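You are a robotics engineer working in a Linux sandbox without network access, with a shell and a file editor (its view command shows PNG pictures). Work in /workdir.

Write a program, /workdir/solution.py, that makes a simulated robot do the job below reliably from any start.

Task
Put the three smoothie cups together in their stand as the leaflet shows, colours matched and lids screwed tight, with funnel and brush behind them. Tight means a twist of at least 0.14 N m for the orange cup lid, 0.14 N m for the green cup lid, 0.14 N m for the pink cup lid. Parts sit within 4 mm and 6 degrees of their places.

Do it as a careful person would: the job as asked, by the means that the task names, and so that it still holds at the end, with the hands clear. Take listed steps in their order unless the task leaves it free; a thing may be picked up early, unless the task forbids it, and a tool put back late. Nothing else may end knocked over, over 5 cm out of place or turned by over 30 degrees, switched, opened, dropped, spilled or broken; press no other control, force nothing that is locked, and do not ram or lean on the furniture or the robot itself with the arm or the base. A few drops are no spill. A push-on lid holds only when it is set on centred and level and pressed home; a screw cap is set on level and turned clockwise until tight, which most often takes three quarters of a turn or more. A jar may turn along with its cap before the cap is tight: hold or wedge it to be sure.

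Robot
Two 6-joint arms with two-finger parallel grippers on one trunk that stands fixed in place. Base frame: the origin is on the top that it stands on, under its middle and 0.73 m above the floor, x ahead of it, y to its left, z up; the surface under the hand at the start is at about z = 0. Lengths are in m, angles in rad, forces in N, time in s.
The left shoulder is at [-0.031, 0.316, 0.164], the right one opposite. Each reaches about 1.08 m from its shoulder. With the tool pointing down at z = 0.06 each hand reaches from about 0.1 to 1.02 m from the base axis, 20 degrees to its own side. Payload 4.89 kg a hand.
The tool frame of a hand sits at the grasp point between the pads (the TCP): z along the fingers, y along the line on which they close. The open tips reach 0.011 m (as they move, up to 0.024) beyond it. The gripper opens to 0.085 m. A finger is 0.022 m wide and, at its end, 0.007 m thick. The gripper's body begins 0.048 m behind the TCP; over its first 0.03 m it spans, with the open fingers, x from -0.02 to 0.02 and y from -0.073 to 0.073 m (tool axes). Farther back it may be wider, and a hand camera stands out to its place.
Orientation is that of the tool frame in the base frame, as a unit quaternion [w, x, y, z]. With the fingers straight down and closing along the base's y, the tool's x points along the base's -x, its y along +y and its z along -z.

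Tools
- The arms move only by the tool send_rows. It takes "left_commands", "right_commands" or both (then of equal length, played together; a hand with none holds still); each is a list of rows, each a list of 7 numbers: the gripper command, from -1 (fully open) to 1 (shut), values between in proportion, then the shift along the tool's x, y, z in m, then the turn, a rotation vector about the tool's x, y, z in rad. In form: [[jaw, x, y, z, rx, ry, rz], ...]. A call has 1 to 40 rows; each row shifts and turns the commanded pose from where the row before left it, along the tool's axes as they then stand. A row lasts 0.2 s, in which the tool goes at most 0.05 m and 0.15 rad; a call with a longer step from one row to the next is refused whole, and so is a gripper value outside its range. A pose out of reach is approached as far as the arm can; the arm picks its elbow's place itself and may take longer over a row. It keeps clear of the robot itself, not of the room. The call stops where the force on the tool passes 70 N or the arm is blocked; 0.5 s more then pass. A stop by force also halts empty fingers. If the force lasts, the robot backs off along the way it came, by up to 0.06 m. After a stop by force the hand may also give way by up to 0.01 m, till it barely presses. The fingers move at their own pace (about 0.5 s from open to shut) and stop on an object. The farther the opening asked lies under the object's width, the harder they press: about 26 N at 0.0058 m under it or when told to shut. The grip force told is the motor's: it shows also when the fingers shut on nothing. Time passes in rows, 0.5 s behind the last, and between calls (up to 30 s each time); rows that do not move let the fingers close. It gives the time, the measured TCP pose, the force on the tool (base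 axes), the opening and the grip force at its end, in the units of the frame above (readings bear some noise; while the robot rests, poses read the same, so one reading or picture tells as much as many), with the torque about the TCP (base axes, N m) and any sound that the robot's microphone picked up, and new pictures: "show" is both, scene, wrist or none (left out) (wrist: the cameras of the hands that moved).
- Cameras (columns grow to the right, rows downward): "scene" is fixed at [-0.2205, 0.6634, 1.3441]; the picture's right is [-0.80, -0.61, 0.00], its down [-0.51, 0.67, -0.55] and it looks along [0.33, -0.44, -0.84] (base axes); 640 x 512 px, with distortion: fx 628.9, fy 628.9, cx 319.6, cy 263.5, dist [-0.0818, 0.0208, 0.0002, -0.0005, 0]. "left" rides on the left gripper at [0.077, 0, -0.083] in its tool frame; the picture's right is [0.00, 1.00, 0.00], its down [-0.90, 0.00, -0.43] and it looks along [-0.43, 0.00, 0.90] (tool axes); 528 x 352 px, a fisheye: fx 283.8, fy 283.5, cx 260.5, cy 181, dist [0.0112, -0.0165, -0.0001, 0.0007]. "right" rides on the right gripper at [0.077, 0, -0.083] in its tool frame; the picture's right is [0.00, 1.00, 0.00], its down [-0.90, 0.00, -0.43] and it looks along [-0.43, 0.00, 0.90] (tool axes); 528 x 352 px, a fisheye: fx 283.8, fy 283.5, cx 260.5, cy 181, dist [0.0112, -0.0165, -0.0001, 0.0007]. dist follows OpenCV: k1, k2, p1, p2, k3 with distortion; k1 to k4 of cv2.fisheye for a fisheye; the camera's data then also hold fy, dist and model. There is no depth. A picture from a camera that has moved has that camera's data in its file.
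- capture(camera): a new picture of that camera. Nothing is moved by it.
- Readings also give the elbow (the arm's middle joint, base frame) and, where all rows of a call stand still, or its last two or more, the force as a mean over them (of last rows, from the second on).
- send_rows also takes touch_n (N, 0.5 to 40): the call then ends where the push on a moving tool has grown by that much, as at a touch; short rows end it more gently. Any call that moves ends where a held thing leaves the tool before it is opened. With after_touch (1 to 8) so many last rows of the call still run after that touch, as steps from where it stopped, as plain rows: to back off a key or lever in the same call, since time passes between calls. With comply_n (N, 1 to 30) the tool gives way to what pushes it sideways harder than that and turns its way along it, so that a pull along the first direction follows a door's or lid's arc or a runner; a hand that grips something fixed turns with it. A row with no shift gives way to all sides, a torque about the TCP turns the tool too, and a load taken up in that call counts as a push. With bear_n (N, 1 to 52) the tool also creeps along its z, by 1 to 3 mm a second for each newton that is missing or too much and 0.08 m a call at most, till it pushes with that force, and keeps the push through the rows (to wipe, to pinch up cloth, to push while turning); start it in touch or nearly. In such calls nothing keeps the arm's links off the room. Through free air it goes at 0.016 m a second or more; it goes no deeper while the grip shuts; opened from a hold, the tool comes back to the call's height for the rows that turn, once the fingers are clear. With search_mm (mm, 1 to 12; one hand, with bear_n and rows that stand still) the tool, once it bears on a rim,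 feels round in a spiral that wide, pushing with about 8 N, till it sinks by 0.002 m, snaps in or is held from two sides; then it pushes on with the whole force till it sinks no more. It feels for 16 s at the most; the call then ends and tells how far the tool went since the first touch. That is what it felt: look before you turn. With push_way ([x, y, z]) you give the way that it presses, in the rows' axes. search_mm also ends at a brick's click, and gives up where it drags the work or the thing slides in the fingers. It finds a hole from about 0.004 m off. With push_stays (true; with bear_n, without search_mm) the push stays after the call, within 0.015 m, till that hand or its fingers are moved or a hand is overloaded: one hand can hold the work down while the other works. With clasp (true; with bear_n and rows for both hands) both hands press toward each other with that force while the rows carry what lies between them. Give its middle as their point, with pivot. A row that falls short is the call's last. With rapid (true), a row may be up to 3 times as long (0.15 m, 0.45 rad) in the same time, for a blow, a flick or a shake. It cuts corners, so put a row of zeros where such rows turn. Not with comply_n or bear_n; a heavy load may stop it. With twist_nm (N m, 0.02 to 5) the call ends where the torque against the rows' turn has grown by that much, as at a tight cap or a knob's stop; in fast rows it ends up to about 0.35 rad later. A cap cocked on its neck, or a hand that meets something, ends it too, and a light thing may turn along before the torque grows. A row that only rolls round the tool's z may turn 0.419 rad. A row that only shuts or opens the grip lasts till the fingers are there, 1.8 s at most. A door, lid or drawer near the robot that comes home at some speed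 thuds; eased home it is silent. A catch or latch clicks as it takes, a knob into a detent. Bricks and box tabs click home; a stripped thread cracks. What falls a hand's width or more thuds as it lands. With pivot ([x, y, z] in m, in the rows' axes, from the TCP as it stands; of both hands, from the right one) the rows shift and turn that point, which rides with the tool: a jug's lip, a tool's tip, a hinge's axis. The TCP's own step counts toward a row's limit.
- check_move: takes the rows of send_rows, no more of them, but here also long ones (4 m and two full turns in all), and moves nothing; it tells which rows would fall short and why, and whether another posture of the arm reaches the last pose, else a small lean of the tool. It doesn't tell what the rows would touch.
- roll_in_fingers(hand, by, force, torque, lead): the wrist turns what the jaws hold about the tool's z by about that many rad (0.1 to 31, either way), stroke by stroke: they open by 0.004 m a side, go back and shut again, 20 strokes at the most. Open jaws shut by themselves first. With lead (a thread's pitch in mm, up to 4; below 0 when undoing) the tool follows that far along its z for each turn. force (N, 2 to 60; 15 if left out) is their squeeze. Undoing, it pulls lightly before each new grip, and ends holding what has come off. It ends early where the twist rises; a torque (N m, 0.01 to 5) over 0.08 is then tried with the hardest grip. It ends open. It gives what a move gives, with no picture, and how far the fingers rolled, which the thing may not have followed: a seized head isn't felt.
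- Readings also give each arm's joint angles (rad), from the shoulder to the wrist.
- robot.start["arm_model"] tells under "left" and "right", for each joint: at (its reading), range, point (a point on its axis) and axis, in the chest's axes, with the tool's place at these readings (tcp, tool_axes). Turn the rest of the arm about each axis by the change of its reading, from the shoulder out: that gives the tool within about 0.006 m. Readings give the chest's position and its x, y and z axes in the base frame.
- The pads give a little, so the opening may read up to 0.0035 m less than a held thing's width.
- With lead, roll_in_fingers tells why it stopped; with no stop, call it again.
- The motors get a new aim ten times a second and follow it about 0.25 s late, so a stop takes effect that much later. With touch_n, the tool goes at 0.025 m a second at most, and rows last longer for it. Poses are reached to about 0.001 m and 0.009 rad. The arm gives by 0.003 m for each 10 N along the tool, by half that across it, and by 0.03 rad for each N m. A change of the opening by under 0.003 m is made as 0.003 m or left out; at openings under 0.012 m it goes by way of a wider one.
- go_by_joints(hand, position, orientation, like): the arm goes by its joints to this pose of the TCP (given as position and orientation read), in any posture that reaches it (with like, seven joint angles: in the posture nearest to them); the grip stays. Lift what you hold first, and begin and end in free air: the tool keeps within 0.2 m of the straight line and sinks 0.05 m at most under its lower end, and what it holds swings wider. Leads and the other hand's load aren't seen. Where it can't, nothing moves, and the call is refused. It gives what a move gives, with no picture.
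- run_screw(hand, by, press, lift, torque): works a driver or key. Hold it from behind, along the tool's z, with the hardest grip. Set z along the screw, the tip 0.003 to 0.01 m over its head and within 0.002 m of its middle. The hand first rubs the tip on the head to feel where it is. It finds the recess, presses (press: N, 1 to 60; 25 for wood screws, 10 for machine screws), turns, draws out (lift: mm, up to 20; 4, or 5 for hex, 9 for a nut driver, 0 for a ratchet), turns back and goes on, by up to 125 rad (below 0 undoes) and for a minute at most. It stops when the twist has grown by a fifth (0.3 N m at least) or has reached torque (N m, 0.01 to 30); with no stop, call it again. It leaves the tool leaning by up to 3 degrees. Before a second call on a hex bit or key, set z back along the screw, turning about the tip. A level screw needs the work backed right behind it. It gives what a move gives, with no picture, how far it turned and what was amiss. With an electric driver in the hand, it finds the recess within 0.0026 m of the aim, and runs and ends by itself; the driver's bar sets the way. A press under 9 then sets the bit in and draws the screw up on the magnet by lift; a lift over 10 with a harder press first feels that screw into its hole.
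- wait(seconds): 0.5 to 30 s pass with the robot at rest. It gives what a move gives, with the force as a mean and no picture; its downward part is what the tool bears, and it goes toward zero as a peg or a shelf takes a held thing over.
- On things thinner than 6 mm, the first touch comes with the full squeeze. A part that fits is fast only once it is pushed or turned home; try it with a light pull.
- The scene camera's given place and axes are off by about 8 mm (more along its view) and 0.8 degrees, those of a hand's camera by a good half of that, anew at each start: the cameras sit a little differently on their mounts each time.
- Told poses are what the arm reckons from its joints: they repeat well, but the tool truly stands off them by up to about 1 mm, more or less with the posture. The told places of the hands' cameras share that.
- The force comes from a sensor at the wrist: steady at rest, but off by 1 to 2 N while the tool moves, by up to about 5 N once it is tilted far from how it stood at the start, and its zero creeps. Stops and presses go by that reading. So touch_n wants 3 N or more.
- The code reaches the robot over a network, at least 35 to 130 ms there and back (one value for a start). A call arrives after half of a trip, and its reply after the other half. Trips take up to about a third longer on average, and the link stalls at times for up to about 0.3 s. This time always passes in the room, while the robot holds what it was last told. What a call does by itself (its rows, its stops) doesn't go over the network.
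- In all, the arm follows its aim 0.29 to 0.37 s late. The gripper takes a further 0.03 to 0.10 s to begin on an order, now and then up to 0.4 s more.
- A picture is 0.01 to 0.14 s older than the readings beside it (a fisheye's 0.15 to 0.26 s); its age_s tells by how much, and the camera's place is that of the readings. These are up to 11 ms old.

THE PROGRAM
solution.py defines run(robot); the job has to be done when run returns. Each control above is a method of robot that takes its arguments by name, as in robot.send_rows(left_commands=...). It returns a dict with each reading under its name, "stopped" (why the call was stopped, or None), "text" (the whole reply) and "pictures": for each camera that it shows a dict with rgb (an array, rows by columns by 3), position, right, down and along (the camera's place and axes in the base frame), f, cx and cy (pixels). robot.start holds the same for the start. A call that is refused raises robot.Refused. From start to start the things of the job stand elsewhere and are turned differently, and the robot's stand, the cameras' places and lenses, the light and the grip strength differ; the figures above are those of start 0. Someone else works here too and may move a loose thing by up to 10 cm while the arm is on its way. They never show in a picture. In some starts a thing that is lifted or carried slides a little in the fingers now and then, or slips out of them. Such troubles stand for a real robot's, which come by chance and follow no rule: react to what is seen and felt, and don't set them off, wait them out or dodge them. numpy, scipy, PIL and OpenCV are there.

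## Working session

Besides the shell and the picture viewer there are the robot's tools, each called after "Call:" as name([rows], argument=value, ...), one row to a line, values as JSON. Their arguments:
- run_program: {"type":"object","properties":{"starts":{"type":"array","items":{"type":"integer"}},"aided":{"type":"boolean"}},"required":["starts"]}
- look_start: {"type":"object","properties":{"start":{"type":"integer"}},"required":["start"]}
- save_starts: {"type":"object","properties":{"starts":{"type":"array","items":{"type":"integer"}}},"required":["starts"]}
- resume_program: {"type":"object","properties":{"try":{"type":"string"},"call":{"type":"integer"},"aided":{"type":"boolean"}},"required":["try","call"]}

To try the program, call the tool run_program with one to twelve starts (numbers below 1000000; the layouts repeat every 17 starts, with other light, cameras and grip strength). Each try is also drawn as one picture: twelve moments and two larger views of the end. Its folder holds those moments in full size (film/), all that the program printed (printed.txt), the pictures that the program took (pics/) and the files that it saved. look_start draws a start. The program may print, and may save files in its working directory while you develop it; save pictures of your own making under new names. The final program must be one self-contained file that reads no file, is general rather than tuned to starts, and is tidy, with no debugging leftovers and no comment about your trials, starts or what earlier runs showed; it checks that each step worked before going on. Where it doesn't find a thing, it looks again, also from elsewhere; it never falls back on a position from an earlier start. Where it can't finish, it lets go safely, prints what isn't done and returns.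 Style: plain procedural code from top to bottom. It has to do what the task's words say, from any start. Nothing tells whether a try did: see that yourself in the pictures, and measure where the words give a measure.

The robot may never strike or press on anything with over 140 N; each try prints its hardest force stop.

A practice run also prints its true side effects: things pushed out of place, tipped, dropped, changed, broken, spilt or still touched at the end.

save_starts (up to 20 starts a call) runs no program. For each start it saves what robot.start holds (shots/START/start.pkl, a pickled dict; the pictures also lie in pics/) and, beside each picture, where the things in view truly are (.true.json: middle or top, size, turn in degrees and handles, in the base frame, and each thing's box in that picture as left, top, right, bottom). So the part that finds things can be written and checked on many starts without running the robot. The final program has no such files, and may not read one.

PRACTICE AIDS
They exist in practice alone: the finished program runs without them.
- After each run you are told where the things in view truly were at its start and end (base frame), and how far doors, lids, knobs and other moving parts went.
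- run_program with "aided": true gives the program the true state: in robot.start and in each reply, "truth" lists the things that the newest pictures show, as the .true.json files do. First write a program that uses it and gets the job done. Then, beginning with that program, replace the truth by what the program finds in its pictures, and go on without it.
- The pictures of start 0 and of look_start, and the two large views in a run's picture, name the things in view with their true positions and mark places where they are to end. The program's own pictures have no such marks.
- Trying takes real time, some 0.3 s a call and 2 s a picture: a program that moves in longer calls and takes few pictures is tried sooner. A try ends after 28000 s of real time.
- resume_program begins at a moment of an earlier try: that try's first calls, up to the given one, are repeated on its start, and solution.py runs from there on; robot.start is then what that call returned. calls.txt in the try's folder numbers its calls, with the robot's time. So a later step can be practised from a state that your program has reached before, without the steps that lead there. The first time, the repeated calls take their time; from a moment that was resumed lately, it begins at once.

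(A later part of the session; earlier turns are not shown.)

View /workdir/tmp/a.png

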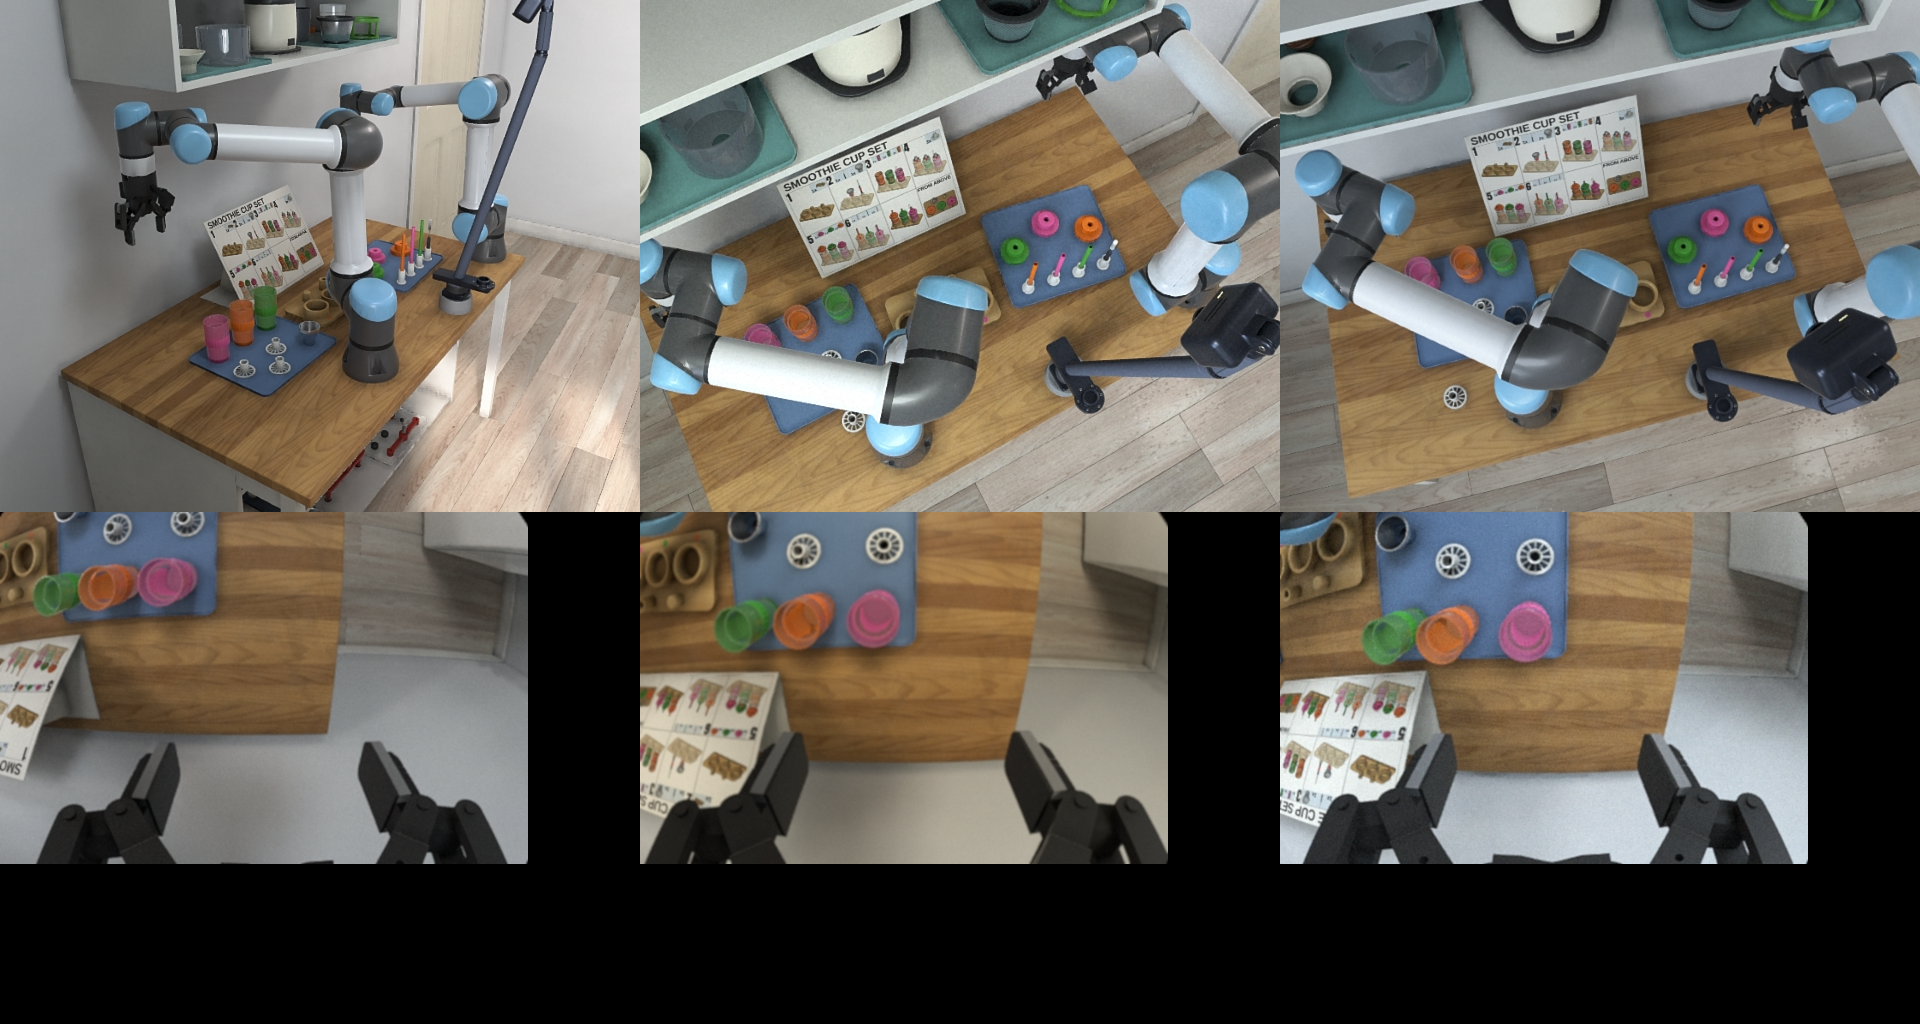

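```bash
mkdir -p /workdir/src; cd /workdir; cat > src/a_geom.py <<'E'
import numpy as np
import cv2
from scipy.optimize import least_squares
from scipy.spatial.transform import Rotation

HANDS = ('left', 'right')
OTHER = {'left': 'right', 'right': 'left'}
SIDE = {'left': -1, 'right': 1}
UP = np.array([0.0, 0.0, 1.0])

UPPER_ARM, FOREARM, WRIST_SIDE, WRIST_LINK, HAND_LENGTH = 0.425, 0.392, 0.134, 0.1, 0.242
JOINT_LOW = np.array([-2.9, -1.55, 0.3, -1.0, 0.5, -2.85])
JOINT_HIGH = np.array([2.9, 1.85, 2.76, 4.6, 2.64, 2.85])

arms = {}


def unit(v):
    return v / np.linalg.norm(v, axis=-1, keepdims=True)


def heading(angle):
    return np.stack([np.cos(angle), np.sin(angle), np.zeros_like(angle)], -1)


def tool_down(yaw, pitch=0.0):
    """Tool axes for fingers that point down, leaning by pitch toward the heading yaw."""
    ahead = heading(np.asarray(yaw, float))
    pitch = np.asarray(pitch, float)[..., None]
    z = np.sin(pitch) * ahead - np.cos(pitch) * UP
    x = -np.cos(pitch) * ahead - np.sin(pitch) * UP
    return np.stack([x, np.cross(z, x), z], -1)


def solve_joints(hand, p, R):
    """Joint angles for tool poses; NaN where a pose is out of reach."""
    side, z = SIDE[hand], R[..., 2]
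    wrist = p - HAND_LENGTH * z - arms[hand]['base']
    with np.errstate(invalid='ignore', divide='ignore'):
        pan = np.arctan2(wrist[..., 1], wrist[..., 0])
        pan = pan - side * np.arcsin(WRIST_SIDE / np.hypot(wrist[..., 0], wrist[..., 1]))
        ahead = heading(pan)
        inward = side * np.cross(UP, ahead)
        link = unit(side * np.cross(z, inward))
        end = wrist - WRIST_LINK * link
        out, up = np.sum(end * ahead, -1), end[..., 2]
        elbow = np.arccos((out ** 2 + up ** 2 - UPPER_ARM ** 2 - FOREARM ** 2) / (2 * UPPER_ARM * FOREARM))
        lift = np.arctan2(out, up) - np.arctan2(FOREARM * np.sin(elbow), UPPER_ARM + FOREARM * np.cos(elbow))
        droop = np.arctan2(-link[..., 2], np.sum(link * ahead, -1))
        roll = np.arctan2(np.sum(np.cross(-link, R[..., 0]) * z, -1), -np.sum(link * R[..., 0], -1))
        return np.stack([side * pan, lift, elbow, lift + elbow - droop,
                         np.arccos(np.sum(z * inward, -1)), side * roll], -1)


def arm_frames(hand, q):
    """Tool pose, and the points and directions along the arm, for joint angles q."""
    side = SIDE[hand]
    ahead = heading(side * q[..., 0])
    inward = side * np.cross(UP, ahead)
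    lift, bend, flex, swing, roll = (q[..., i, None] for i in range(1, 6))
    elbow = arms[hand]['base'] + UPPER_ARM * (np.sin(lift) * ahead + np.cos(lift) * UP)
    end = elbow + FOREARM * (np.sin(lift + bend) * ahead + np.cos(lift + bend) * UP)
    droop = lift + bend - flex
    link = np.cos(droop) * ahead - np.sin(droop) * UP
    z = np.cos(swing) * inward - np.sin(swing) * (np.sin(droop) * ahead + np.cos(droop) * UP)
    x = -np.cos(roll) * link - side * np.sin(roll) * np.cross(z, link)
    p = end + WRIST_SIDE * inward + WRIST_LINK * link + HAND_LENGTH * z
    return p, np.stack([x, np.cross(z, x), z], -1), (inward, elbow, end, link)


def finger_reach(gap):
    """How far the fingertips stand out beyond the TCP."""
    return np.sqrt(0.0572 ** 2 - (gap / 2 - 0.005) ** 2) - 0.0322


def hand_balls(gap):
    """Balls (x, y, z, radius) in the tool frame that fill the gripper and its camera."""
    tip, half = finger_reach(gap), gap / 2
    balls = [(0.08, 0, -0.098, 0.021), (0.05, 0, -0.115, 0.012), (-0.043, 0, -0.093, 0.019),
             (-0.043, 0, -0.112, 0.019), (0, 0, -0.125, 0.04), (0, 0, -0.155, 0.041), (0, 0, -0.185, 0.041)]
    for s in (-1, 1):
        balls += [(x, s * (half + 0.0035), tip - 0.003, 0.004) for x in (-0.008, 0, 0.008)]
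        balls += [(x, s * (half + 0.006), tip - back, 0.007) for x in (-0.005, 0.005) for back in (0.013, 0.023, 0.034)]
        balls += [(0, s * (half + 0.018), tip - 0.052, 0.015), (0, s * (half / 2 + 0.036), tip / 2 - 0.066, 0.017),
                  (0, s * 0.055, tip - 0.094, 0.016), (0, s * 0.012, -0.068, 0.022), (0, s * 0.025, -0.09, 0.024)]
    return np.array(balls)


def arm_balls(hand, q, gap, load=None):
    """Balls that fill the arm at joint angles q: shoulder and upper arm first, the hand and its load last."""
    p, R, (inward, elbow, end, link) = arm_frames(hand, q)
    base = arms[hand]['base'] + 0 * p
    wrist = p - HAND_LENGTH * R[..., 2]
    limbs = [(base + 0.06 * inward, base + 0.158 * inward, 0.061, 4),
             (base + 0.138 * inward, elbow + 0.138 * inward, 0.052, 10),
             (elbow + 0.02 * inward, elbow + 0.15 * inward, 0.062, 4),
             (elbow + 0.007 * inward, end + 0.007 * inward, 0.042, 10),
             (end - 0.015 * inward, end + 0.127 * inward, 0.044, 4),
             (wrist - 0.115 * link, wrist - 0.03 * link, 0.044, 3),
             (wrist - 0.02 * R[..., 2], wrist + 0.02 * R[..., 2], 0.044, 2)]
    centres = [a + t * (b - a) for a, b, _, n in limbs for t in np.linspace(0, 1, n)]
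    radii = [r for _, _, r, n in limbs for _ in range(n)]
    own = hand_balls(gap) if load is None else np.vstack([hand_balls(gap), load])
    carried = p[..., None, :] + own[:, :3] @ np.swapaxes(R, -1, -2)
    return np.concatenate([np.stack(centres, -2), carried], -2), np.concatenate([radii, own[:, 3]])
E
cat > tmp/g3.py <<'E'
import sys; sys.path.insert(0,'/workdir')
import pickle,re
exec(open('/workdir/src/a_geom.py').read())
arms['left']={'base':np.array([.06,.42,.164])}; arms['right']={'base':np.array([.06,-.42,.164])}
C=pickle.load(open('runs/010_start0/chk.pkl','rb'))
np.set_printoptions(precision=3,suppress=True,linewidth=200)
out=[]
for h,p,yaw,pitch,o,t,d in C:
    R=tool_down(yaw,pitch)
    m=re.search(r'short by ([0-9.]+) m and ([0-9.]+)',t)
    sh=float(m.group(1)) if m else 0
    kind='body' if 'body' in t else 'ok' if 'every' in t else 'j'
    if kind=='j': continue
    ps=p+unit(o-p)*sh; q=solve_joints(h,ps,R); p2,R2,_=arm_frames(h,q); assert np.allclose(p2,ps) and np.allclose(R2,R)
    c,r=arm_balls(h,q,0.085); b=arms[h]['base']
    col=np.array([b-[0,0,z] for z in (-0.02,0.02,0.06,0.1,0.13)])
    A=np.vstack([col,c[:14]]); ra=np.r_[[.061,.061,.061,.061,.07],r[:14]]
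    D=np.linalg.norm(A[:,None]-c[None,28:],axis=2)-ra[:,None]-r[None,28:]
    i,j=np.unravel_index(D.argmin(),D.shape)
    out.append((kind,D.min(),i,j,q[2],ps[2],pitch,D[:,:9].min(),D[:,9:].min()))
for k in sorted(out):
    if k[0]=='body' or k[1]<0.035: print('%s %.3f i %d j %d elbow %.3f z %.2f pitch %.2f wrist %.3f hand %.3f'%k)
E
python3 tmp/g3.py
```

```text
body 0.011 i 6 j 9 elbow 2.693 z 0.10 pitch 0.00 wrist 0.061 hand 0.011
body 0.013 i 6 j 9 elbow 2.688 z 0.10 pitch 0.00 wrist 0.063 hand 0.013
body 0.013 i 6 j 25 elbow 2.663 z 0.10 pitch 0.50 wrist 0.074 hand 0.013
body 0.017 i 5 j 26 elbow 2.710 z 0.10 pitch 0.50 wrist 0.056 hand 0.017
body 0.018 i 8 j 9 elbow 2.683 z 0.10 pitch 0.00 wrist 0.066 hand 0.018
body 0.018 i 6 j 16 elbow 2.438 z 0.17 pitch 0.50 wrist 0.151 hand 0.018
body 0.018 i 5 j 33 elbow 2.508 z 0.17 pitch 0.50 wrist 0.129 hand 0.018
body 0.018 i 6 j 25 elbow 2.677 z 0.10 pitch 0.35 wrist 0.068 hand 0.018
body 0.019 i 8 j 9 elbow 2.686 z 0.10 pitch 0.00 wrist 0.064 hand 0.019
body 0.019 i 5 j 33 elbow 2.511 z 0.17 pitch 0.50 wrist 0.128 hand 0.019
body 0.019 i 6 j 25 elbow 2.671 z 0.10 pitch 0.35 wrist 0.071 hand 0.019
body 0.020 i 6 j 25 elbow 2.532 z 0.17 pitch 0.20 wrist 0.121 hand 0.020
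body 0.020 i 8 j 9 elbow 2.671 z 0.10 pitch 0.00 wrist 0.070 hand 0.020
body 0.021 i 8 j 9 elbow 2.697 z 0.10 pitch 0.00 wrist 0.059 hand 0.021
body 0.021 i 8 j 9 elbow 2.672 z 0.10 pitch 0.00 wrist 0.070 hand 0.021
body 0.021 i 6 j 26 elbow 2.705 z 0.10 pitch 0.20 wrist 0.057 hand 0.021
body 0.023 i 8 j 39 elbow 2.524 z 0.17 pitch 0.00 wrist 0.124 hand 0.023
body 0.024 i 6 j 30 elbow 2.466 z 0.17 pitch 0.35 wrist 0.142 hand 0.024
body 0.024 i 6 j 30 elbow 2.466 z 0.17 pitch 0.35 wrist 0.142 hand 0.024
body 0.024 i 6 j 40 elbow 2.694 z 0.10 pitch 0.00 wrist 0.060 hand 0.024
body 0.025 i 6 j 25 elbow 2.521 z 0.17 pitch 0.00 wrist 0.125 hand 0.025
body 0.025 i 6 j 40 elbow 2.691 z 0.10 pitch 0.20 wrist 0.062 hand 0.025
body 0.025 i 8 j 19 elbow 2.527 z 0.17 pitch 0.00 wrist 0.124 hand 0.025
body 0.026 i 8 j 19 elbow 2.526 z 0.17 pitch 0.00 wrist 0.124 hand 0.026
body 0.026 i 8 j 22 elbow 2.525 z 0.17 pitch 0.00 wrist 0.124 hand 0.026
body 0.028 i 8 j 26 elbow 2.689 z 0.10 pitch 0.00 wrist 0.063 hand 0.028
body 0.028 i 7 j 26 elbow 2.682 z 0.10 pitch 0.00 wrist 0.066 hand 0.028
body 0.029 i 8 j 30 elbow 2.474 z 0.17 pitch 0.20 wrist 0.140 hand 0.029
body 0.030 i 7 j 40 elbow 2.681 z 0.10 pitch 0.00 wrist 0.066 hand 0.030
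body 0.030 i 7 j 26 elbow 2.682 z 0.10 pitch 0.00 wrist 0.066 hand 0.030
body 0.030 i 8 j 39 elbow 2.515 z 0.17 pitch 0.00 wrist 0.126 hand 0.030
body 0.030 i 7 j 25 elbow 2.638 z 0.10 pitch 0.35 wrist 0.084 hand 0.030
body 0.031 i 7 j 39 elbow 2.584 z 0.10 pitch 0.50 wrist 0.103 hand 0.031
body 0.031 i 8 j 19 elbow 2.474 z 0.17 pitch 0.20 wrist 0.139 hand 0.031
body 0.032 i 6 j 40 elbow 2.692 z 0.10 pitch 0.00 wrist 0.061 hand 0.032
body 0.032 i 10 j 4 elbow 2.776 z 0.04 pitch 0.00 wrist 0.032 hand 0.071
body 0.032 i 10 j 4 elbow 2.776 z 0.04 pitch 0.00 wrist 0.032 hand 0.075
body 0.033 i 10 j 4 elbow 2.775 z 0.04 pitch 0.00 wrist 0.033 hand 0.070
body 0.033 i 10 j 4 elbow 2.775 z 0.04 pitch 0.00 wrist 0.033 hand 0.040
body 0.033 i 7 j 25 elbow 2.622 z 0.10 pitch 0.35 wrist 0.090 hand 0.033
body 0.033 i 0 j 0 elbow 2.771 z 0.04 pitch 0.20 wrist 0.033 hand 0.039
body 0.033 i 10 j 4 elbow 2.774 z 0.04 pitch 0.00 wrist 0.033 hand 0.079
body 0.033 i 0 j 0 elbow 2.773 z 0.04 pitch 0.20 wrist 0.033 hand 0.054
body 0.033 i 10 j 4 elbow 2.774 z 0.04 pitch 0.00 wrist 0.033 hand 0.079
body 0.033 i 10 j 4 elbow 2.773 z 0.04 pitch 0.00 wrist 0.033 hand 0.082
body 0.033 i 0 j 0 elbow 2.772 z 0.04 pitch 0.35 wrist 0.033 hand 0.039
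body 0.033 i 10 j 4 elbow 2.773 z 0.04 pitch 0.00 wrist 0.033 hand 0.074
body 0.033 i 10 j 4 elbow 2.775 z 0.04 pitch 0.50 wrist 0.033 hand 0.052
body 0.033 i 10 j 4 elbow 2.773 z 0.04 pitch 0.00 wrist 0.033 hand 0.076
body 0.034 i 10 j 4 elbow 2.773 z 0.04 pitch 0.00 wrist 0.034 hand 0.044
body 0.034 i 10 j 4 elbow 2.772 z 0.04 pitch 0.00 wrist 0.034 hand 0.074
body 0.034 i 10 j 4 elbow 2.772 z 0.04 pitch 0.00 wrist 0.034 hand 0.078
body 0.034 i 10 j 4 elbow 2.772 z 0.04 pitch 0.00 wrist 0.034 hand 0.041
body 0.034 i 10 j 4 elbow 2.772 z 0.04 pitch 0.00 wrist 0.034 hand 0.042
body 0.034 i 0 j 0 elbow 2.772 z 0.04 pitch 0.35 wrist 0.034 hand 0.046
body 0.034 i 0 j 0 elbow 2.773 z 0.04 pitch 0.20 wrist 0.034 hand 0.061
body 0.034 i 10 j 4 elbow 2.772 z 0.04 pitch 0.00 wrist 0.034 hand 0.077
body 0.034 i 0 j 0 elbow 2.773 z 0.04 pitch 0.20 wrist 0.034 hand 0.064
body 0.034 i 0 j 0 elbow 2.769 z 0.04 pitch 0.20 wrist 0.034 hand 0.038
body 0.034 i 7 j 39 elbow 2.612 z 0.10 pitch 0.35 wrist 0.093 hand 0.034
body 0.076 i 7 j 16 elbow 2.160 z 0.30 pitch 0.20 wrist 0.223 hand 0.076
body 0.084 i 6 j 32 elbow 2.181 z 0.30 pitch 0.20 wrist 0.218 hand 0.084
body 0.093 i 8 j 18 elbow 2.178 z 0.30 pitch 0.00 wrist 0.218 hand 0.093
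body 0.095 i 7 j 32 elbow 2.177 z 0.30 pitch 0.00 wrist 0.218 hand 0.095
ok 0.018 i 8 j 33 elbow 2.529 z 0.17 pitch 0.00 wrist 0.124 hand 0.018
ok 0.021 i 7 j 39 elbow 2.519 z 0.17 pitch 0.00 wrist 0.125 hand 0.021
ok 0.021 i 6 j 25 elbow 2.532 z 0.17 pitch 0.35 wrist 0.121 hand 0.021
ok 0.022 i 8 j 36 elbow 2.528 z 0.17 pitch 0.00 wrist 0.124 hand 0.022
ok 0.022 i 6 j 25 elbow 2.674 z 0.10 pitch 0.35 wrist 0.069 hand 0.022
ok 0.023 i 7 j 39 elbow 2.518 z 0.17 pitch 0.00 wrist 0.125 hand 0.023
ok 0.025 i 8 j 9 elbow 2.680 z 0.10 pitch 0.00 wrist 0.067 hand 0.025
ok 0.027 i 6 j 25 elbow 2.638 z 0.10 pitch 0.50 wrist 0.084 hand 0.027
ok 0.028 i 6 j 25 elbow 2.527 z 0.17 pitch 0.35 wrist 0.122 hand 0.028
ok 0.028 i 7 j 19 elbow 2.485 z 0.17 pitch 0.20 wrist 0.136 hand 0.028
ok 0.032 i 5 j 11 elbow 2.728 z 0.04 pitch 0.50 wrist 0.052 hand 0.032
ok 0.033 i 7 j 39 elbow 2.580 z 0.10 pitch 0.50 wrist 0.105 hand 0.033
ok 0.034 i 8 j 9 elbow 2.659 z 0.10 pitch 0.00 wrist 0.075 hand 0.034
ok 0.034 i 7 j 39 elbow 2.624 z 0.10 pitch 0.35 wrist 0.089 hand 0.034
```

```bash
cd /workdir; cat > tmp/g4.py <<'E'
import pickle,numpy as np,cv2
def ray(s,uv):
    p=pickle.load(open(f'shots/{s}/start.pkl','rb'))['scene']
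    K=np.array([[p['f'],0,p['cx']],[0,p['fy'],p['cy']],[0,0,1]])
    x=cv2.undistortPoints(np.array([[uv]],float),K,np.array(p['dist']))[0,0]
    c=np.array(p['position']); v=np.column_stack([p['right'],p['down'],p['along']])@[x[0],x[1],1]
    return c+v*(-c[1]/v[1])
for s,uv in [(6,(457,275)),(6,(541,55)),(6,(530,8)),(6,(490,284)),(6,(440,274)),(7,(435,365)),(7,(555,368)),(7,(590,335)),(14,(440,372)),(14,(545,398)),(14,(562,345))]: print(s,uv,ray(s,uv).round(3))
for s in range(17):
    d=pickle.load(open(f'shots/{s}/start.pkl','rb')); print(s,d['chest position'],d['chest axes'][0],d['arm_model']['left']['point'][0],d['left_position'],d['right_position'],np.round(d['left_joint angles'],2),np.round(d['right_joint angles'],2))
E
python3 tmp/g4.py
```

```text
Traceback (most recent call last):
  File "/workdir/tmp/g4.py", line 8, in <module>
    for s,uv in [(6,(457,275)),(6,(541,55)),(6,(530,8)),(6,(490,284)),(6,(440,274)),(7,(435,365)),(7,(555,368)),(7,(590,335)),(14,(440,372)),(14,(545,398)),(14,(562,345))]: print(s,uv,ray(s,uv).round(3))
                                                                                                                                                                                        ~~~^^^^^^
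  File "/workdir/tmp/g4.py", line 3, in ray
    p=pickle.load(open(f'shots/{s}/start.pkl','rb'))['scene']
      ~~~~~~~~~~~~~~~~~~~~~~~~~~~~~~~~~~~~~~~~~~~~~~^^^^^^^^^
KeyError: 'scene'
```

```bash
cd /workdir; python3 -c "
import pickle
d=pickle.load(open('shots/0/start.pkl','rb')); print(list(d.keys()), list(d['pictures'].keys()))"; sed -i "s/\['scene'\]/['pictures']['scene']/" tmp/g4.py; python3 tmp/g4.py
```

```text
['stopped', 'text', 'clock', 'left_position', 'left_orientation', 'left_force', 'left_ft_torque', 'left_finger_gap', 'left_grip_force', 'left_joint angles', 'left_elbow', 'right_position', 'right_orientation', 'right_force', 'right_ft_torque', 'right_finger_gap', 'right_grip_force', 'right_joint angles', 'right_elbow', 'chest position', 'chest axes', 'pictures', 'arm_model'] ['scene', 'right', 'left']
6 (457, 275) [-0.008  0.     0.099]
6 (541, 55) [-0.17   0.     0.756]
6 (530, 8) [-0.129  0.     0.864]
6 (490, 284) [-0.112  0.     0.098]
6 (440, 274) [0.046 0.    0.087]
7 (435, 365) [-0.002  0.     0.151]
7 (555, 368) [-0.145  0.     0.696]
7 (590, 335) [-0.134  0.     0.837]
14 (440, 372) [-0.023  0.     0.213]
14 (545, 398) [-0.155  0.     0.753]
14 (562, 345) [-0.108  0.     0.859]
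0 [-0.0002, -0.0001, 0.1641] [1.0, 0.0004, 0.0] [0.06, 0.42, 0.0] [0.3863, -0.0416, 0.343] [0.3971, -0.3961, 0.321] [0.72 0.13 0.   1.44 1.57 1.57 0.72] [-0.34 -0.44  0.    1.97  1.53  1.57 -0.34]
1 [-0.0001, 0.0002, 0.1641] [1.0, 0.0, 0.0] [0.06, 0.42, 0.0] [0.5599, 0.5949, 0.3494] [0.2464, -0.3002, 0.2548] [-0.59  0.05  0.    1.52  1.56  1.57 -0.59] [-0.08 -0.83  0.    2.28  1.46  1.57 -0.08]
2 [-0.0001, 0.0, 0.1639] [1.0, 0.0004, 0.0] [0.06, 0.42, 0.0] [0.469, -0.0725, 0.2602] [0.4139, -0.4569, 0.2566] [0.67 0.33 0.   1.4  1.73 1.57 0.67] [-0.49 -0.38  0.    2.11  1.73  1.57 -0.49]
3 [0.0001, 0.0, 0.1639] [1.0, 0.0004, 0.0] [0.06, 0.42, 0.0] [0.3829, -0.0659, 0.2954] [0.3764, -0.4162, 0.2803] [0.75 0.18 0.   1.5  1.68 1.57 0.75] [-0.43 -0.5   0.    2.11  1.61  1.57 -0.43]
4 [-0.0002, 0.0002, 0.164] [1.0, 0.0004, 0.0] [0.06, 0.42, 0.0] [0.4445, 0.7918, 0.3615] [0.5229, -0.2024, 0.333] [-1.02  0.06  0.    1.47  1.53  1.57 -1.02] [0.18 0.   0.   1.6  1.61 1.58 0.17]
5 [-0.0, -0.0, 0.1641] [1.0, 0.0004, 0.0] [0.06, 0.42, 0.0] [0.4739, -0.0305, 0.2801] [0.2273, -0.315, 0.3569] [0.61 0.26 0.   1.45 1.7  1.57 0.61] [-0.18 -0.84  0.    2.02  1.18  1.57 -0.18]
6 [0.0, -0.0, 0.164] [1.0, 0.0, 0.0] [0.06, 0.42, 0.0] [0.4826, 0.7513, 0.3975] [0.5675, -0.2988, 0.2767] [-0.92  0.07  0.    1.36  1.44  1.57 -0.92] [-0.02  0.04  0.    1.71  1.75  1.57 -0.02]
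7 [-0.0, -0.0, 0.164] [1.0, 0.0, 0.0] [0.06, 0.42, 0.0] [0.4031, 0.6513, 0.3841] [0.5632, -0.2851, 0.31] [-0.92 -0.23  0.    1.68  1.45  1.57 -0.92] [0.   0.03 0.   1.63 1.66 1.57 0.  ]
8 [-0.0001, 0.0001, 0.1639] [1.0, 0.0004, 0.0] [0.06, 0.42, 0.0] [0.4728, -0.0411, 0.2866] [0.2849, -0.3796, 0.288] [0.62 0.27 0.   1.41 1.68 1.57 0.62] [-0.45 -0.79  0.    2.19  1.4   1.57 -0.45]
9 [0.0002, -0.0001, 0.1638] [1.0, 0.0004, 0.0] [0.06, 0.42, 0.0] [0.5464, 0.6365, 0.3237] [0.3477, -0.323, 0.3429] [-0.67  0.06  0.    1.57  1.63  1.57 -0.67] [-0.13 -0.53  0.    1.96  1.43  1.57 -0.13]
10 [-0.0002, -0.0001, 0.1638] [1.0, 0.0, 0.0] [0.06, 0.42, 0.0] [0.4612, 0.4375, 0.3337] [0.6533, -0.2821, 0.2718] [-0.38 -0.27  0.    1.84  1.57  1.57 -0.38] [0.01 0.26 0.   1.47 1.73 1.57 0.01]
11 [0.0001, 0.0002, 0.1639] [1.0, 0.0, 0.0] [0.06, 0.42, 0.0] [0.4524, 0.7838, 0.3018] [0.6289, -0.3408, 0.3461] [-1.    0.07  0.    1.62  1.68  1.57 -1.  ] [-0.1   0.16  0.    1.4   1.56  1.57 -0.1 ]
12 [-0.0001, -0.0002, 0.164] [1.0, 0.0004, 0.0] [0.06, 0.42, 0.0] [0.4132, 0.6268, 0.3434] [0.5315, -0.3556, 0.3336] [-0.86 -0.25  0.    1.8   1.55  1.57 -0.86] [-0.15 -0.08  0.    1.68  1.6   1.57 -0.15]
13 [-0.0, -0.0, 0.164] [1.0, 0.0004, 0.0] [0.06, 0.42, 0.0] [0.5668, 0.6007, 0.3616] [0.2278, -0.3149, 0.2866] [-0.59  0.07  0.    1.46  1.53  1.57 -0.59] [-0.18 -0.9   0.    2.21  1.31  1.57 -0.18]
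14 [-0.0001, -0.0001, 0.1638] [1.0, 0.0, 0.0] [0.06, 0.42, 0.0] [0.3965, 0.6384, 0.3671] [0.4925, -0.2691, 0.3166] [-0.92 -0.27  0.    1.75  1.48  1.57 -0.92] [ 0.04 -0.13  0.    1.77  1.64  1.57  0.04]
15 [0.0002, -0.0001, 0.164] [1.0, 0.0004, 0.0] [0.06, 0.42, 0.0] [0.3908, 0.6512, 0.3737] [0.6359, -0.3268, 0.3329] [-0.95 -0.26  0.    1.73  1.47  1.57 -0.95] [-0.07  0.18  0.    1.41  1.59  1.57 -0.07]
16 [-0.0001, 0.0001, 0.1639] [1.0, 0.0004, 0.0] [0.06, 0.42, 0.0] [0.3863, -0.0315, 0.3355] [0.2699, -0.2792, 0.3046] [0.7  0.12 0.   1.48 1.59 1.57 0.7 ] [ 0.03 -0.7   0.    2.12  1.42  1.57  0.03]
```

```bash
cd /workdir; cat e4.py; cut -c1-330 runs/009_start0/printed.txt | head -40; cut -c1-330 runs/008_start0/printed.txt | head -30; tail -5 runs/009_start0/calls.txt | cut -c1-400
```

```text
def st(tag,h):
    r=S['r']; print(tag,'t',r['clock'],'z',r[h+'_position'][2],'q7',r[h+'_joint angles'][6],'F',r[h+'_force'],'T',r[h+'_ft_torque'],'gap',r[h+'_finger_gap'],'gf',r[h+'_grip_force'],'stop',r['stopped'])
    extra=[l for l in r['text'].split('\n') if not l.startswith(('left','right','chest','clock'))]
    if extra: print('   ',extra)
def jaw(h,gap):
    j=1.0 if gap is None else 1-2*gap/0.085
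    S['jaw'][h]=j; send(h,[[j,0,0,0,0,0,0]]); st('jaw',h)
def truth():
    c=S['robot'].capture(camera='scene')
    print('    ',[(t['name'][-8:],t['centre'],t['yaw']) for t in c['truth'] if t['name'] in ('green cup lid','green smoothie cup','smoothie cup stand')])




def run(robot):
    init(robot); h='right'; S['jaw'][h]=1
    def press(f):
        for i in range(8):
            F=S['r']['right_force'][2]
            if abs(F-f)<3: break
            send(h,[[1,0,0,(f-F)*0.0003/2,0,0,0]]*2); st('press',h)
    press(40); truth()
    for tw in (0.05,0.05,0.08,0.1,0.12,0.14,0.14,0.17,0.2,0.2,0.25,0.25,0.3,0.3,0.35):
        send(h,[[1,0,0,0.00002,0,0,0.03]]*30,twist_nm=tw); st('twist %.2f'%tw,h); truth(); press(40)
    jaw(h,0.06); truth()
press t 296.8 z 0.1564 q7 -1.36 F [0.4, -1.2, 18.8] T [-0.09, 0.05, 0.0] gap 0.0424 gf 24.8 stop None
press t 298.0 z 0.156 q7 -1.358 F [0.3, -2.2, 31.5] T [-0.29, 0.09, 0.01] gap 0.0424 gf 24.7 stop None
press t 299.1 z 0.156 q7 -1.358 F [-0.3, -3.2, 38.5] T [-0.34, 0.13, 0.0] gap 0.0424 gf 24.3 stop None
     [('up stand', [0.284, 0.099, 0.026], -87.0), ('thie cup', [0.268, 0.099, 0.072], -109.0), (' cup lid', [0.268, 0.1, 0.138], -93.0)]
twist 0.05 t 309.5 z 0.1558 q7 -0.511 F [-0.1, -0.5, 1.8] T [-0.05, 0.0, -0.02] gap 0.0424 gf 24.3 stop stopped in row 29 (right hand): the torque grew by the amount asked; the commanded pose is now the measured one
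    ['stopped in row 29 (right hand): the torque grew by the amount asked; the commanded pose is now the measured one']
     [('up stand', [0.284, 0.099, 0.026], -87.0), ('thie cup', [0.268, 0.1, 0.073], -110.0), (' cup lid', [0.268, 0.1, 0.137], -141.0)]
press t 310.7 z 0.1556 q7 -0.511 F [-3.0, -4.5, 26.5] T [-0.29, 0.16, 0.01] gap 0.0424 gf 24.2 stop None
press t 311.8 z 0.1556 q7 -0.513 F [-3.8, -7.0, 36.1] T [-0.34, 0.31, 0.03] gap 0.0424 gf 23.8 stop None
press t 312.9 z 0.1554 q7 -0.513 F [-4.7, -7.5, 40.9] T [-0.46, 0.3, 0.04] gap 0.0424 gf 24.6 stop None
twist 0.05 t 314.3 z 0.1557 q7 -0.454 F [0.0, -0.8, 2.2] T [-0.02, 0.0, -0.03] gap 0.0424 gf 24.0 stop stopped in row 3 (right hand): the torque grew by the amount asked; the commanded pose is now the measured one
    ['stopped in row 3 (right hand): the torque grew by the amount asked; the commanded pose is now the measured one']
     [('up stand', [0.284, 0.099, 0.026], -87.0), ('thie cup', [0.269, 0.1, 0.073], -109.0), (' cup lid', [0.269, 0.1, 0.137], -145.0)]
press t 315.5 z 0.1555 q7 -0.456 F [-2.9, -5.4, 28.4] T [-0.3, 0.24, 0.01] gap 0.0424 gf 24.8 stop None
press t 316.6 z 0.1554 q7 -0.456 F [-3.7, -6.9, 35.7] T [-0.38, 0.31, 0.0] gap 0.0424 gf 24.5 stop None
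press t 317.7 z 0.1554 q7 -0.456 F [-4.2, -8.1, 38.4] T [-0.34, 0.31, 0.01] gap 0.0424 gf 24.3 stop None
twist 0.08 t 318.9 z 0.1558 q7 -0.421 F [0.5, -0.7, 1.9] T [-0.09, 0.04, -0.06] gap 0.0424 gf 24.3 stop stopped in row 3 (right hand): the torque grew by the amount asked; the commanded pose is now the measured one
    ['stopped in row 3 (right hand): the torque grew by the amount asked; the commanded pose is now the measured one']
     [('up stand', [0.284, 0.099, 0.026], -87.0), ('thie cup', [0.269, 0.1, 0.073], -109.0), (' cup lid', [0.269, 0.1, 0.138], -147.0)]
press t 320.1 z 0.1555 q7 -0.422 F [-3.4, -6.2, 28.7] T [-0.26, 0.16, -0.07] gap 0.0424 gf 24.4 stop None
press t 321.2 z 0.1554 q7 -0.421 F [-4.7, -8.0, 35.9] T [-0.27, 0.23, -0.09] gap 0.0424 gf 24.4 stop None
press t 322.4 z 0.1554 q7 -0.421 F [-4.6, -8.2, 37.8] T [-0.33, 0.28, -0.09] gap 0.0424 gf 24.0 stop None
twist 0.10 t 323.4 z 0.1558 q7 -0.401 F [0.7, -1.6, 2.2] T [-0.01, 0.08, -0.07] gap 0.0424 gf 24.8 stop stopped in row 3 (right hand): the torque grew by the amount asked; the commanded pose is now the measured one
    ['stopped in row 3 (right hand): the torque grew by the amount asked; the commanded pose is now the measured one']
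     [('up stand', [0.284, 0.099, 0.026], -87.0), ('thie cup', [0.269, 0.1, 0.073], -108.0), (' cup lid', [0.269, 0.1, 0.138], -148.0)]
press t 324.6 z 0.1556 q7 -0.405 F [-3.1, -6.5, 29.0] T [-0.25, 0.18, -0.08] gap 0.0424 gf 24.5 stop None
press t 325.8 z 0.1555 q7 -0.405 F [-4.2, -8.5, 36.1] T [-0.24, 0.25, -0.1] gap 0.0424 gf 24.4 stop None
press t 326.9 z 0.1555 q7 -0.403 F [-4.3, -9.0, 38.3] T [-0.24, 0.3, -0.1] gap 0.0424 gf 24.3 stop None
twist 0.12 t 327.9 z 0.1558 q7 -0.389 F [-0.2, -1.2, 2.1] T [-0.08, -0.05, -0.06] gap 0.0424 gf 24.0 stop stopped in row 3 (right hand): the torque grew by the amount asked; the commanded pose is now the measured one
    ['stopped in row 3 (right hand): the torque grew by the amount asked; the commanded pose is now the measured one']
     [('up stand', [0.284, 0.099, 0.026], -87.0), ('thie cup', [0.269, 0.1, 0.073], -107.0), (' cup lid', [0.269, 0.1, 0.138], -148.0)]
press t 329.2 z 0.1556 q7 -0.391 F [-3.0, -6.9, 29.1] T [-0.2, 0.2, -0.07] gap 0.0424 gf 24.0 stop None
press t 330.3 z 0.1555 q7 -0.391 F [-4.4, -8.4, 36.0] T [-0.27, 0.21, -0.09] gap 0.0424 gf 24.3 stop None
press t 331.4 z 0.1554 q7 -0.391 F [-4.4, -9.2, 38.3] T [-0.22, 0.27, -0.1] gap 0.0424 gf 24.5 stop None
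twist 0.14 t 332.5 z 0.1558 q7 -0.365 F [0.4, -1.5, 2.7] T [-0.02, 0.03, -0.06] gap 0.0424 gf 24.3 stop stopped in row 3 (right hand): the torque grew by the amount asked; the commanded pose is now the measured one
    ['stopped in row 3 (right hand): the torque grew by the amount asked; the commanded pose is now the measured one']
     [('up stand', [0.284, 0.099, 0.026], -87.0), ('thie cup', [0.269, 0.1, 0.073], -107.0), (' cup lid', [0.269, 0.1, 0.138], -150.0)]
press t 333.7 z 0.1555 q7 -0.368 F [-3.0, -6.3, 26.7] T [-0.17, 0.12, -0.06] gap 0.0424 gf 24.1 stop None
press t 334.8 z 0.1554 q7 -0.368 F [-4.1, -8.5, 35.8] T [-0.22, 0.23, -0.08] gap 0.0424 gf 24.4 stop None
press t 336.0 z 0.1554 q7 -0.368 F [-4.5, -8.9, 38.6] T [-0.26, 0.25, -0.09] gap 0.0424 gf 23.6 stop None
start t 286.7 z 0.1561 q7 2.232 F [0.6, -0.2, 0.0] T [0.02, 0.07, -0.01] gap 0.0601 gf 0.0 stop None
zero t 287.8 z 0.1561 q7 2.232 F [0.0, -0.1, 0.0] T [0.01, -0.02, 0.0] gap 0.0601 gf 0.0 stop None
up5 t 289.4 z 0.1496 q7 2.232 F [-2.4, -2.3, 26.7] T [-0.19, 0.14, 0.0] gap 0.07 gf 18.4 stop None
up15 t 290.4 z 0.1559 q7 2.238 F [0.0, 0.0, 0.1] T [-0.01, 0.0, 0.0] gap 0.0601 gf 0.0 stop stopped in row 1 (right hand): the held thing left the tool; the commanded pose is now the measured one
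    ['stopped in row 1 (right hand): the held thing left the tool; the commanded pose is now the measured one']
back t 292.9 z 0.1558 q7 -1.363 F [0.0, -0.1, 0.0] T [0.01, -0.02, 0.0] gap 0.0601 gf 0.0 stop None
     [('up stand', [0.284, 0.099, 0.026], -87.0), ('thie cup', [0.269, 0.099, 0.073], -109.0), (' cup lid', [0.269, 0.099, 0.138], -88.0)]
move right [0.267  0.0981 0.16  ] err mm [-0.1  0.  -0.2] rot 0.0026 F [-0.2, -0.3, -0.1] stop None t 293.9
jaw t 295.7 z 0.1601 q7 -1.361 F [0.4, -0.5, 0.1] T [0.07, 0.03, 0.0] gap 0.0433 gf 26.2 stop None
     [('up stand', [0.284, 0.099, 0.026], -87.0), ('thie cup', [0.268, 0.098, 0.073], -109.0), (' cup lid', [0.267, 0.098, 0.138], -88.0)]
turn 15 t 298.7 z 0.1581 q7 -1.166 F [0.5, -1.1, 15.9] T [-0.1, 0.05, 0.01] gap 0.0428 gf 24.2 stop None
     [('up stand', [0.284, 0.099, 0.026], -87.0), ('thie cup', [0.268, 0.099, 0.072], -110.0), (' cup lid', [0.268, 0.099, 0.138], -102.0)]
turn 15 t 301.8 z 0.158 q7 -0.962 F [1.5, -0.4, 15.3] T [0.06, -0.11, 0.01] gap 0.0428 gf 24.3 stop None
     [('up stand', [0.284, 0.099, 0.026], -87.0), ('thie cup', [0.268, 0.099, 0.072], -110.0), (' cup lid', [0.268, 0.099, 0.138], -114.0)]
turn 15 t 304.8 z 0.1579 q7 -0.77 F [-0.1, -1.0, 15.7] T [-0.05, -0.12, 0.01] gap 0.0428 gf 24.5 stop None
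     [('up stand', [0.284, 0.099, 0.026], -87.0), ('thie cup', [0.268, 0.099, 0.072], -110.0), (' cup lid', [0.268, 0.099, 0.137], -125.0)]
turn 15 t 307.8 z 0.1578 q7 -0.564 F [0.9, 1.3, 12.8] T [0.08, -0.02, 0.03] gap 0.0428 gf 24.2 stop None
     [('up stand', [0.284, 0.099, 0.026], -87.0), ('thie cup', [0.268, 0.099, 0.072], -110.0), (' cup lid', [0.268, 0.099, 0.137], -137.0)]
turn 15 t 310.8 z 0.1576 q7 -0.367 F [-0.1, -0.6, 15.5] T [-0.08, -0.08, 0.04] gap 0.0428 gf 24.3 stop None
     [('up stand', [0.284, 0.099, 0.026], -87.0), ('thie cup', [0.268, 0.099, 0.072], -111.0), (' cup lid', [0.268, 0.099, 0.137], -148.0)]
turn 15 t 314.2 z 0.1576 q7 -0.168 F [0.9, 1.0, 15.1] T [0.03, -0.07, 0.04] gap 0.0428 gf 24.0 stop None
     [('up stand', [0.284, 0.099, 0.026], -87.0), ('thie cup', [0.268, 0.099, 0.072], -115.0), (' cup lid', [0.268, 0.099, 0.137], -160.0)]
turn 15 t 318.0 z 0.1575 q7 0.035 F [0.8, 0.6, 15.1] T [0.07, -0.06, 0.04] gap 0.0428 gf 24.5 stop None
     [('up stand', [0.284, 0.099, 0.026], -87.0), ('thie cup', [0.268, 0.099, 0.072], -126.0), (' cup lid', [0.268, 0.099, 0.137], -171.0)]
turn 15 t 321.8 z 0.1575 q7 0.237 F [1.8, 0.4, 15.2] T [0.02, -0.03, 0.03] gap 0.0428 gf 24.8 stop None
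     [('up stand', [0.284, 0.099, 0.026], -87.0), ('thie cup', [0.268, 0.099, 0.072], -137.0), (' cup lid', [0.268, 0.099, 0.137], 177.0)]
turn 15 t 325.2 z 0.1575 q7 0.433 F [1.8, 0.7, 15.0] T [-0.2, -0.11, 0.05] gap 0.0428 gf 24.2 stop None
     [('up stand', [0.284, 0.099, 0.026], -87.0), ('thie cup', [0.268, 0.099, 0.072], -148.0), (' cup lid', [0.268, 0.099, 0.137], 166.0)]
turn 15 t 329.0 z 0.1575 q7 0.635 F [0.3, -0.3, 16.0] T [-0.04, -0.05, 0.06] gap 0.0428 gf 24.1 stop None
     [('up stand', [0.284, 0.099, 0.026], -87.0), ('thie cup', [0.268, 0.099, 0.072], -160.0), (' cup lid', [0.268, 0.099, 0.137], 154.0)]
298 376.3 s send_rows
299 377.4 s send_rows
300 378.6 s send_rows
301 380.5 s send_rows
302 380.6 s capture
```

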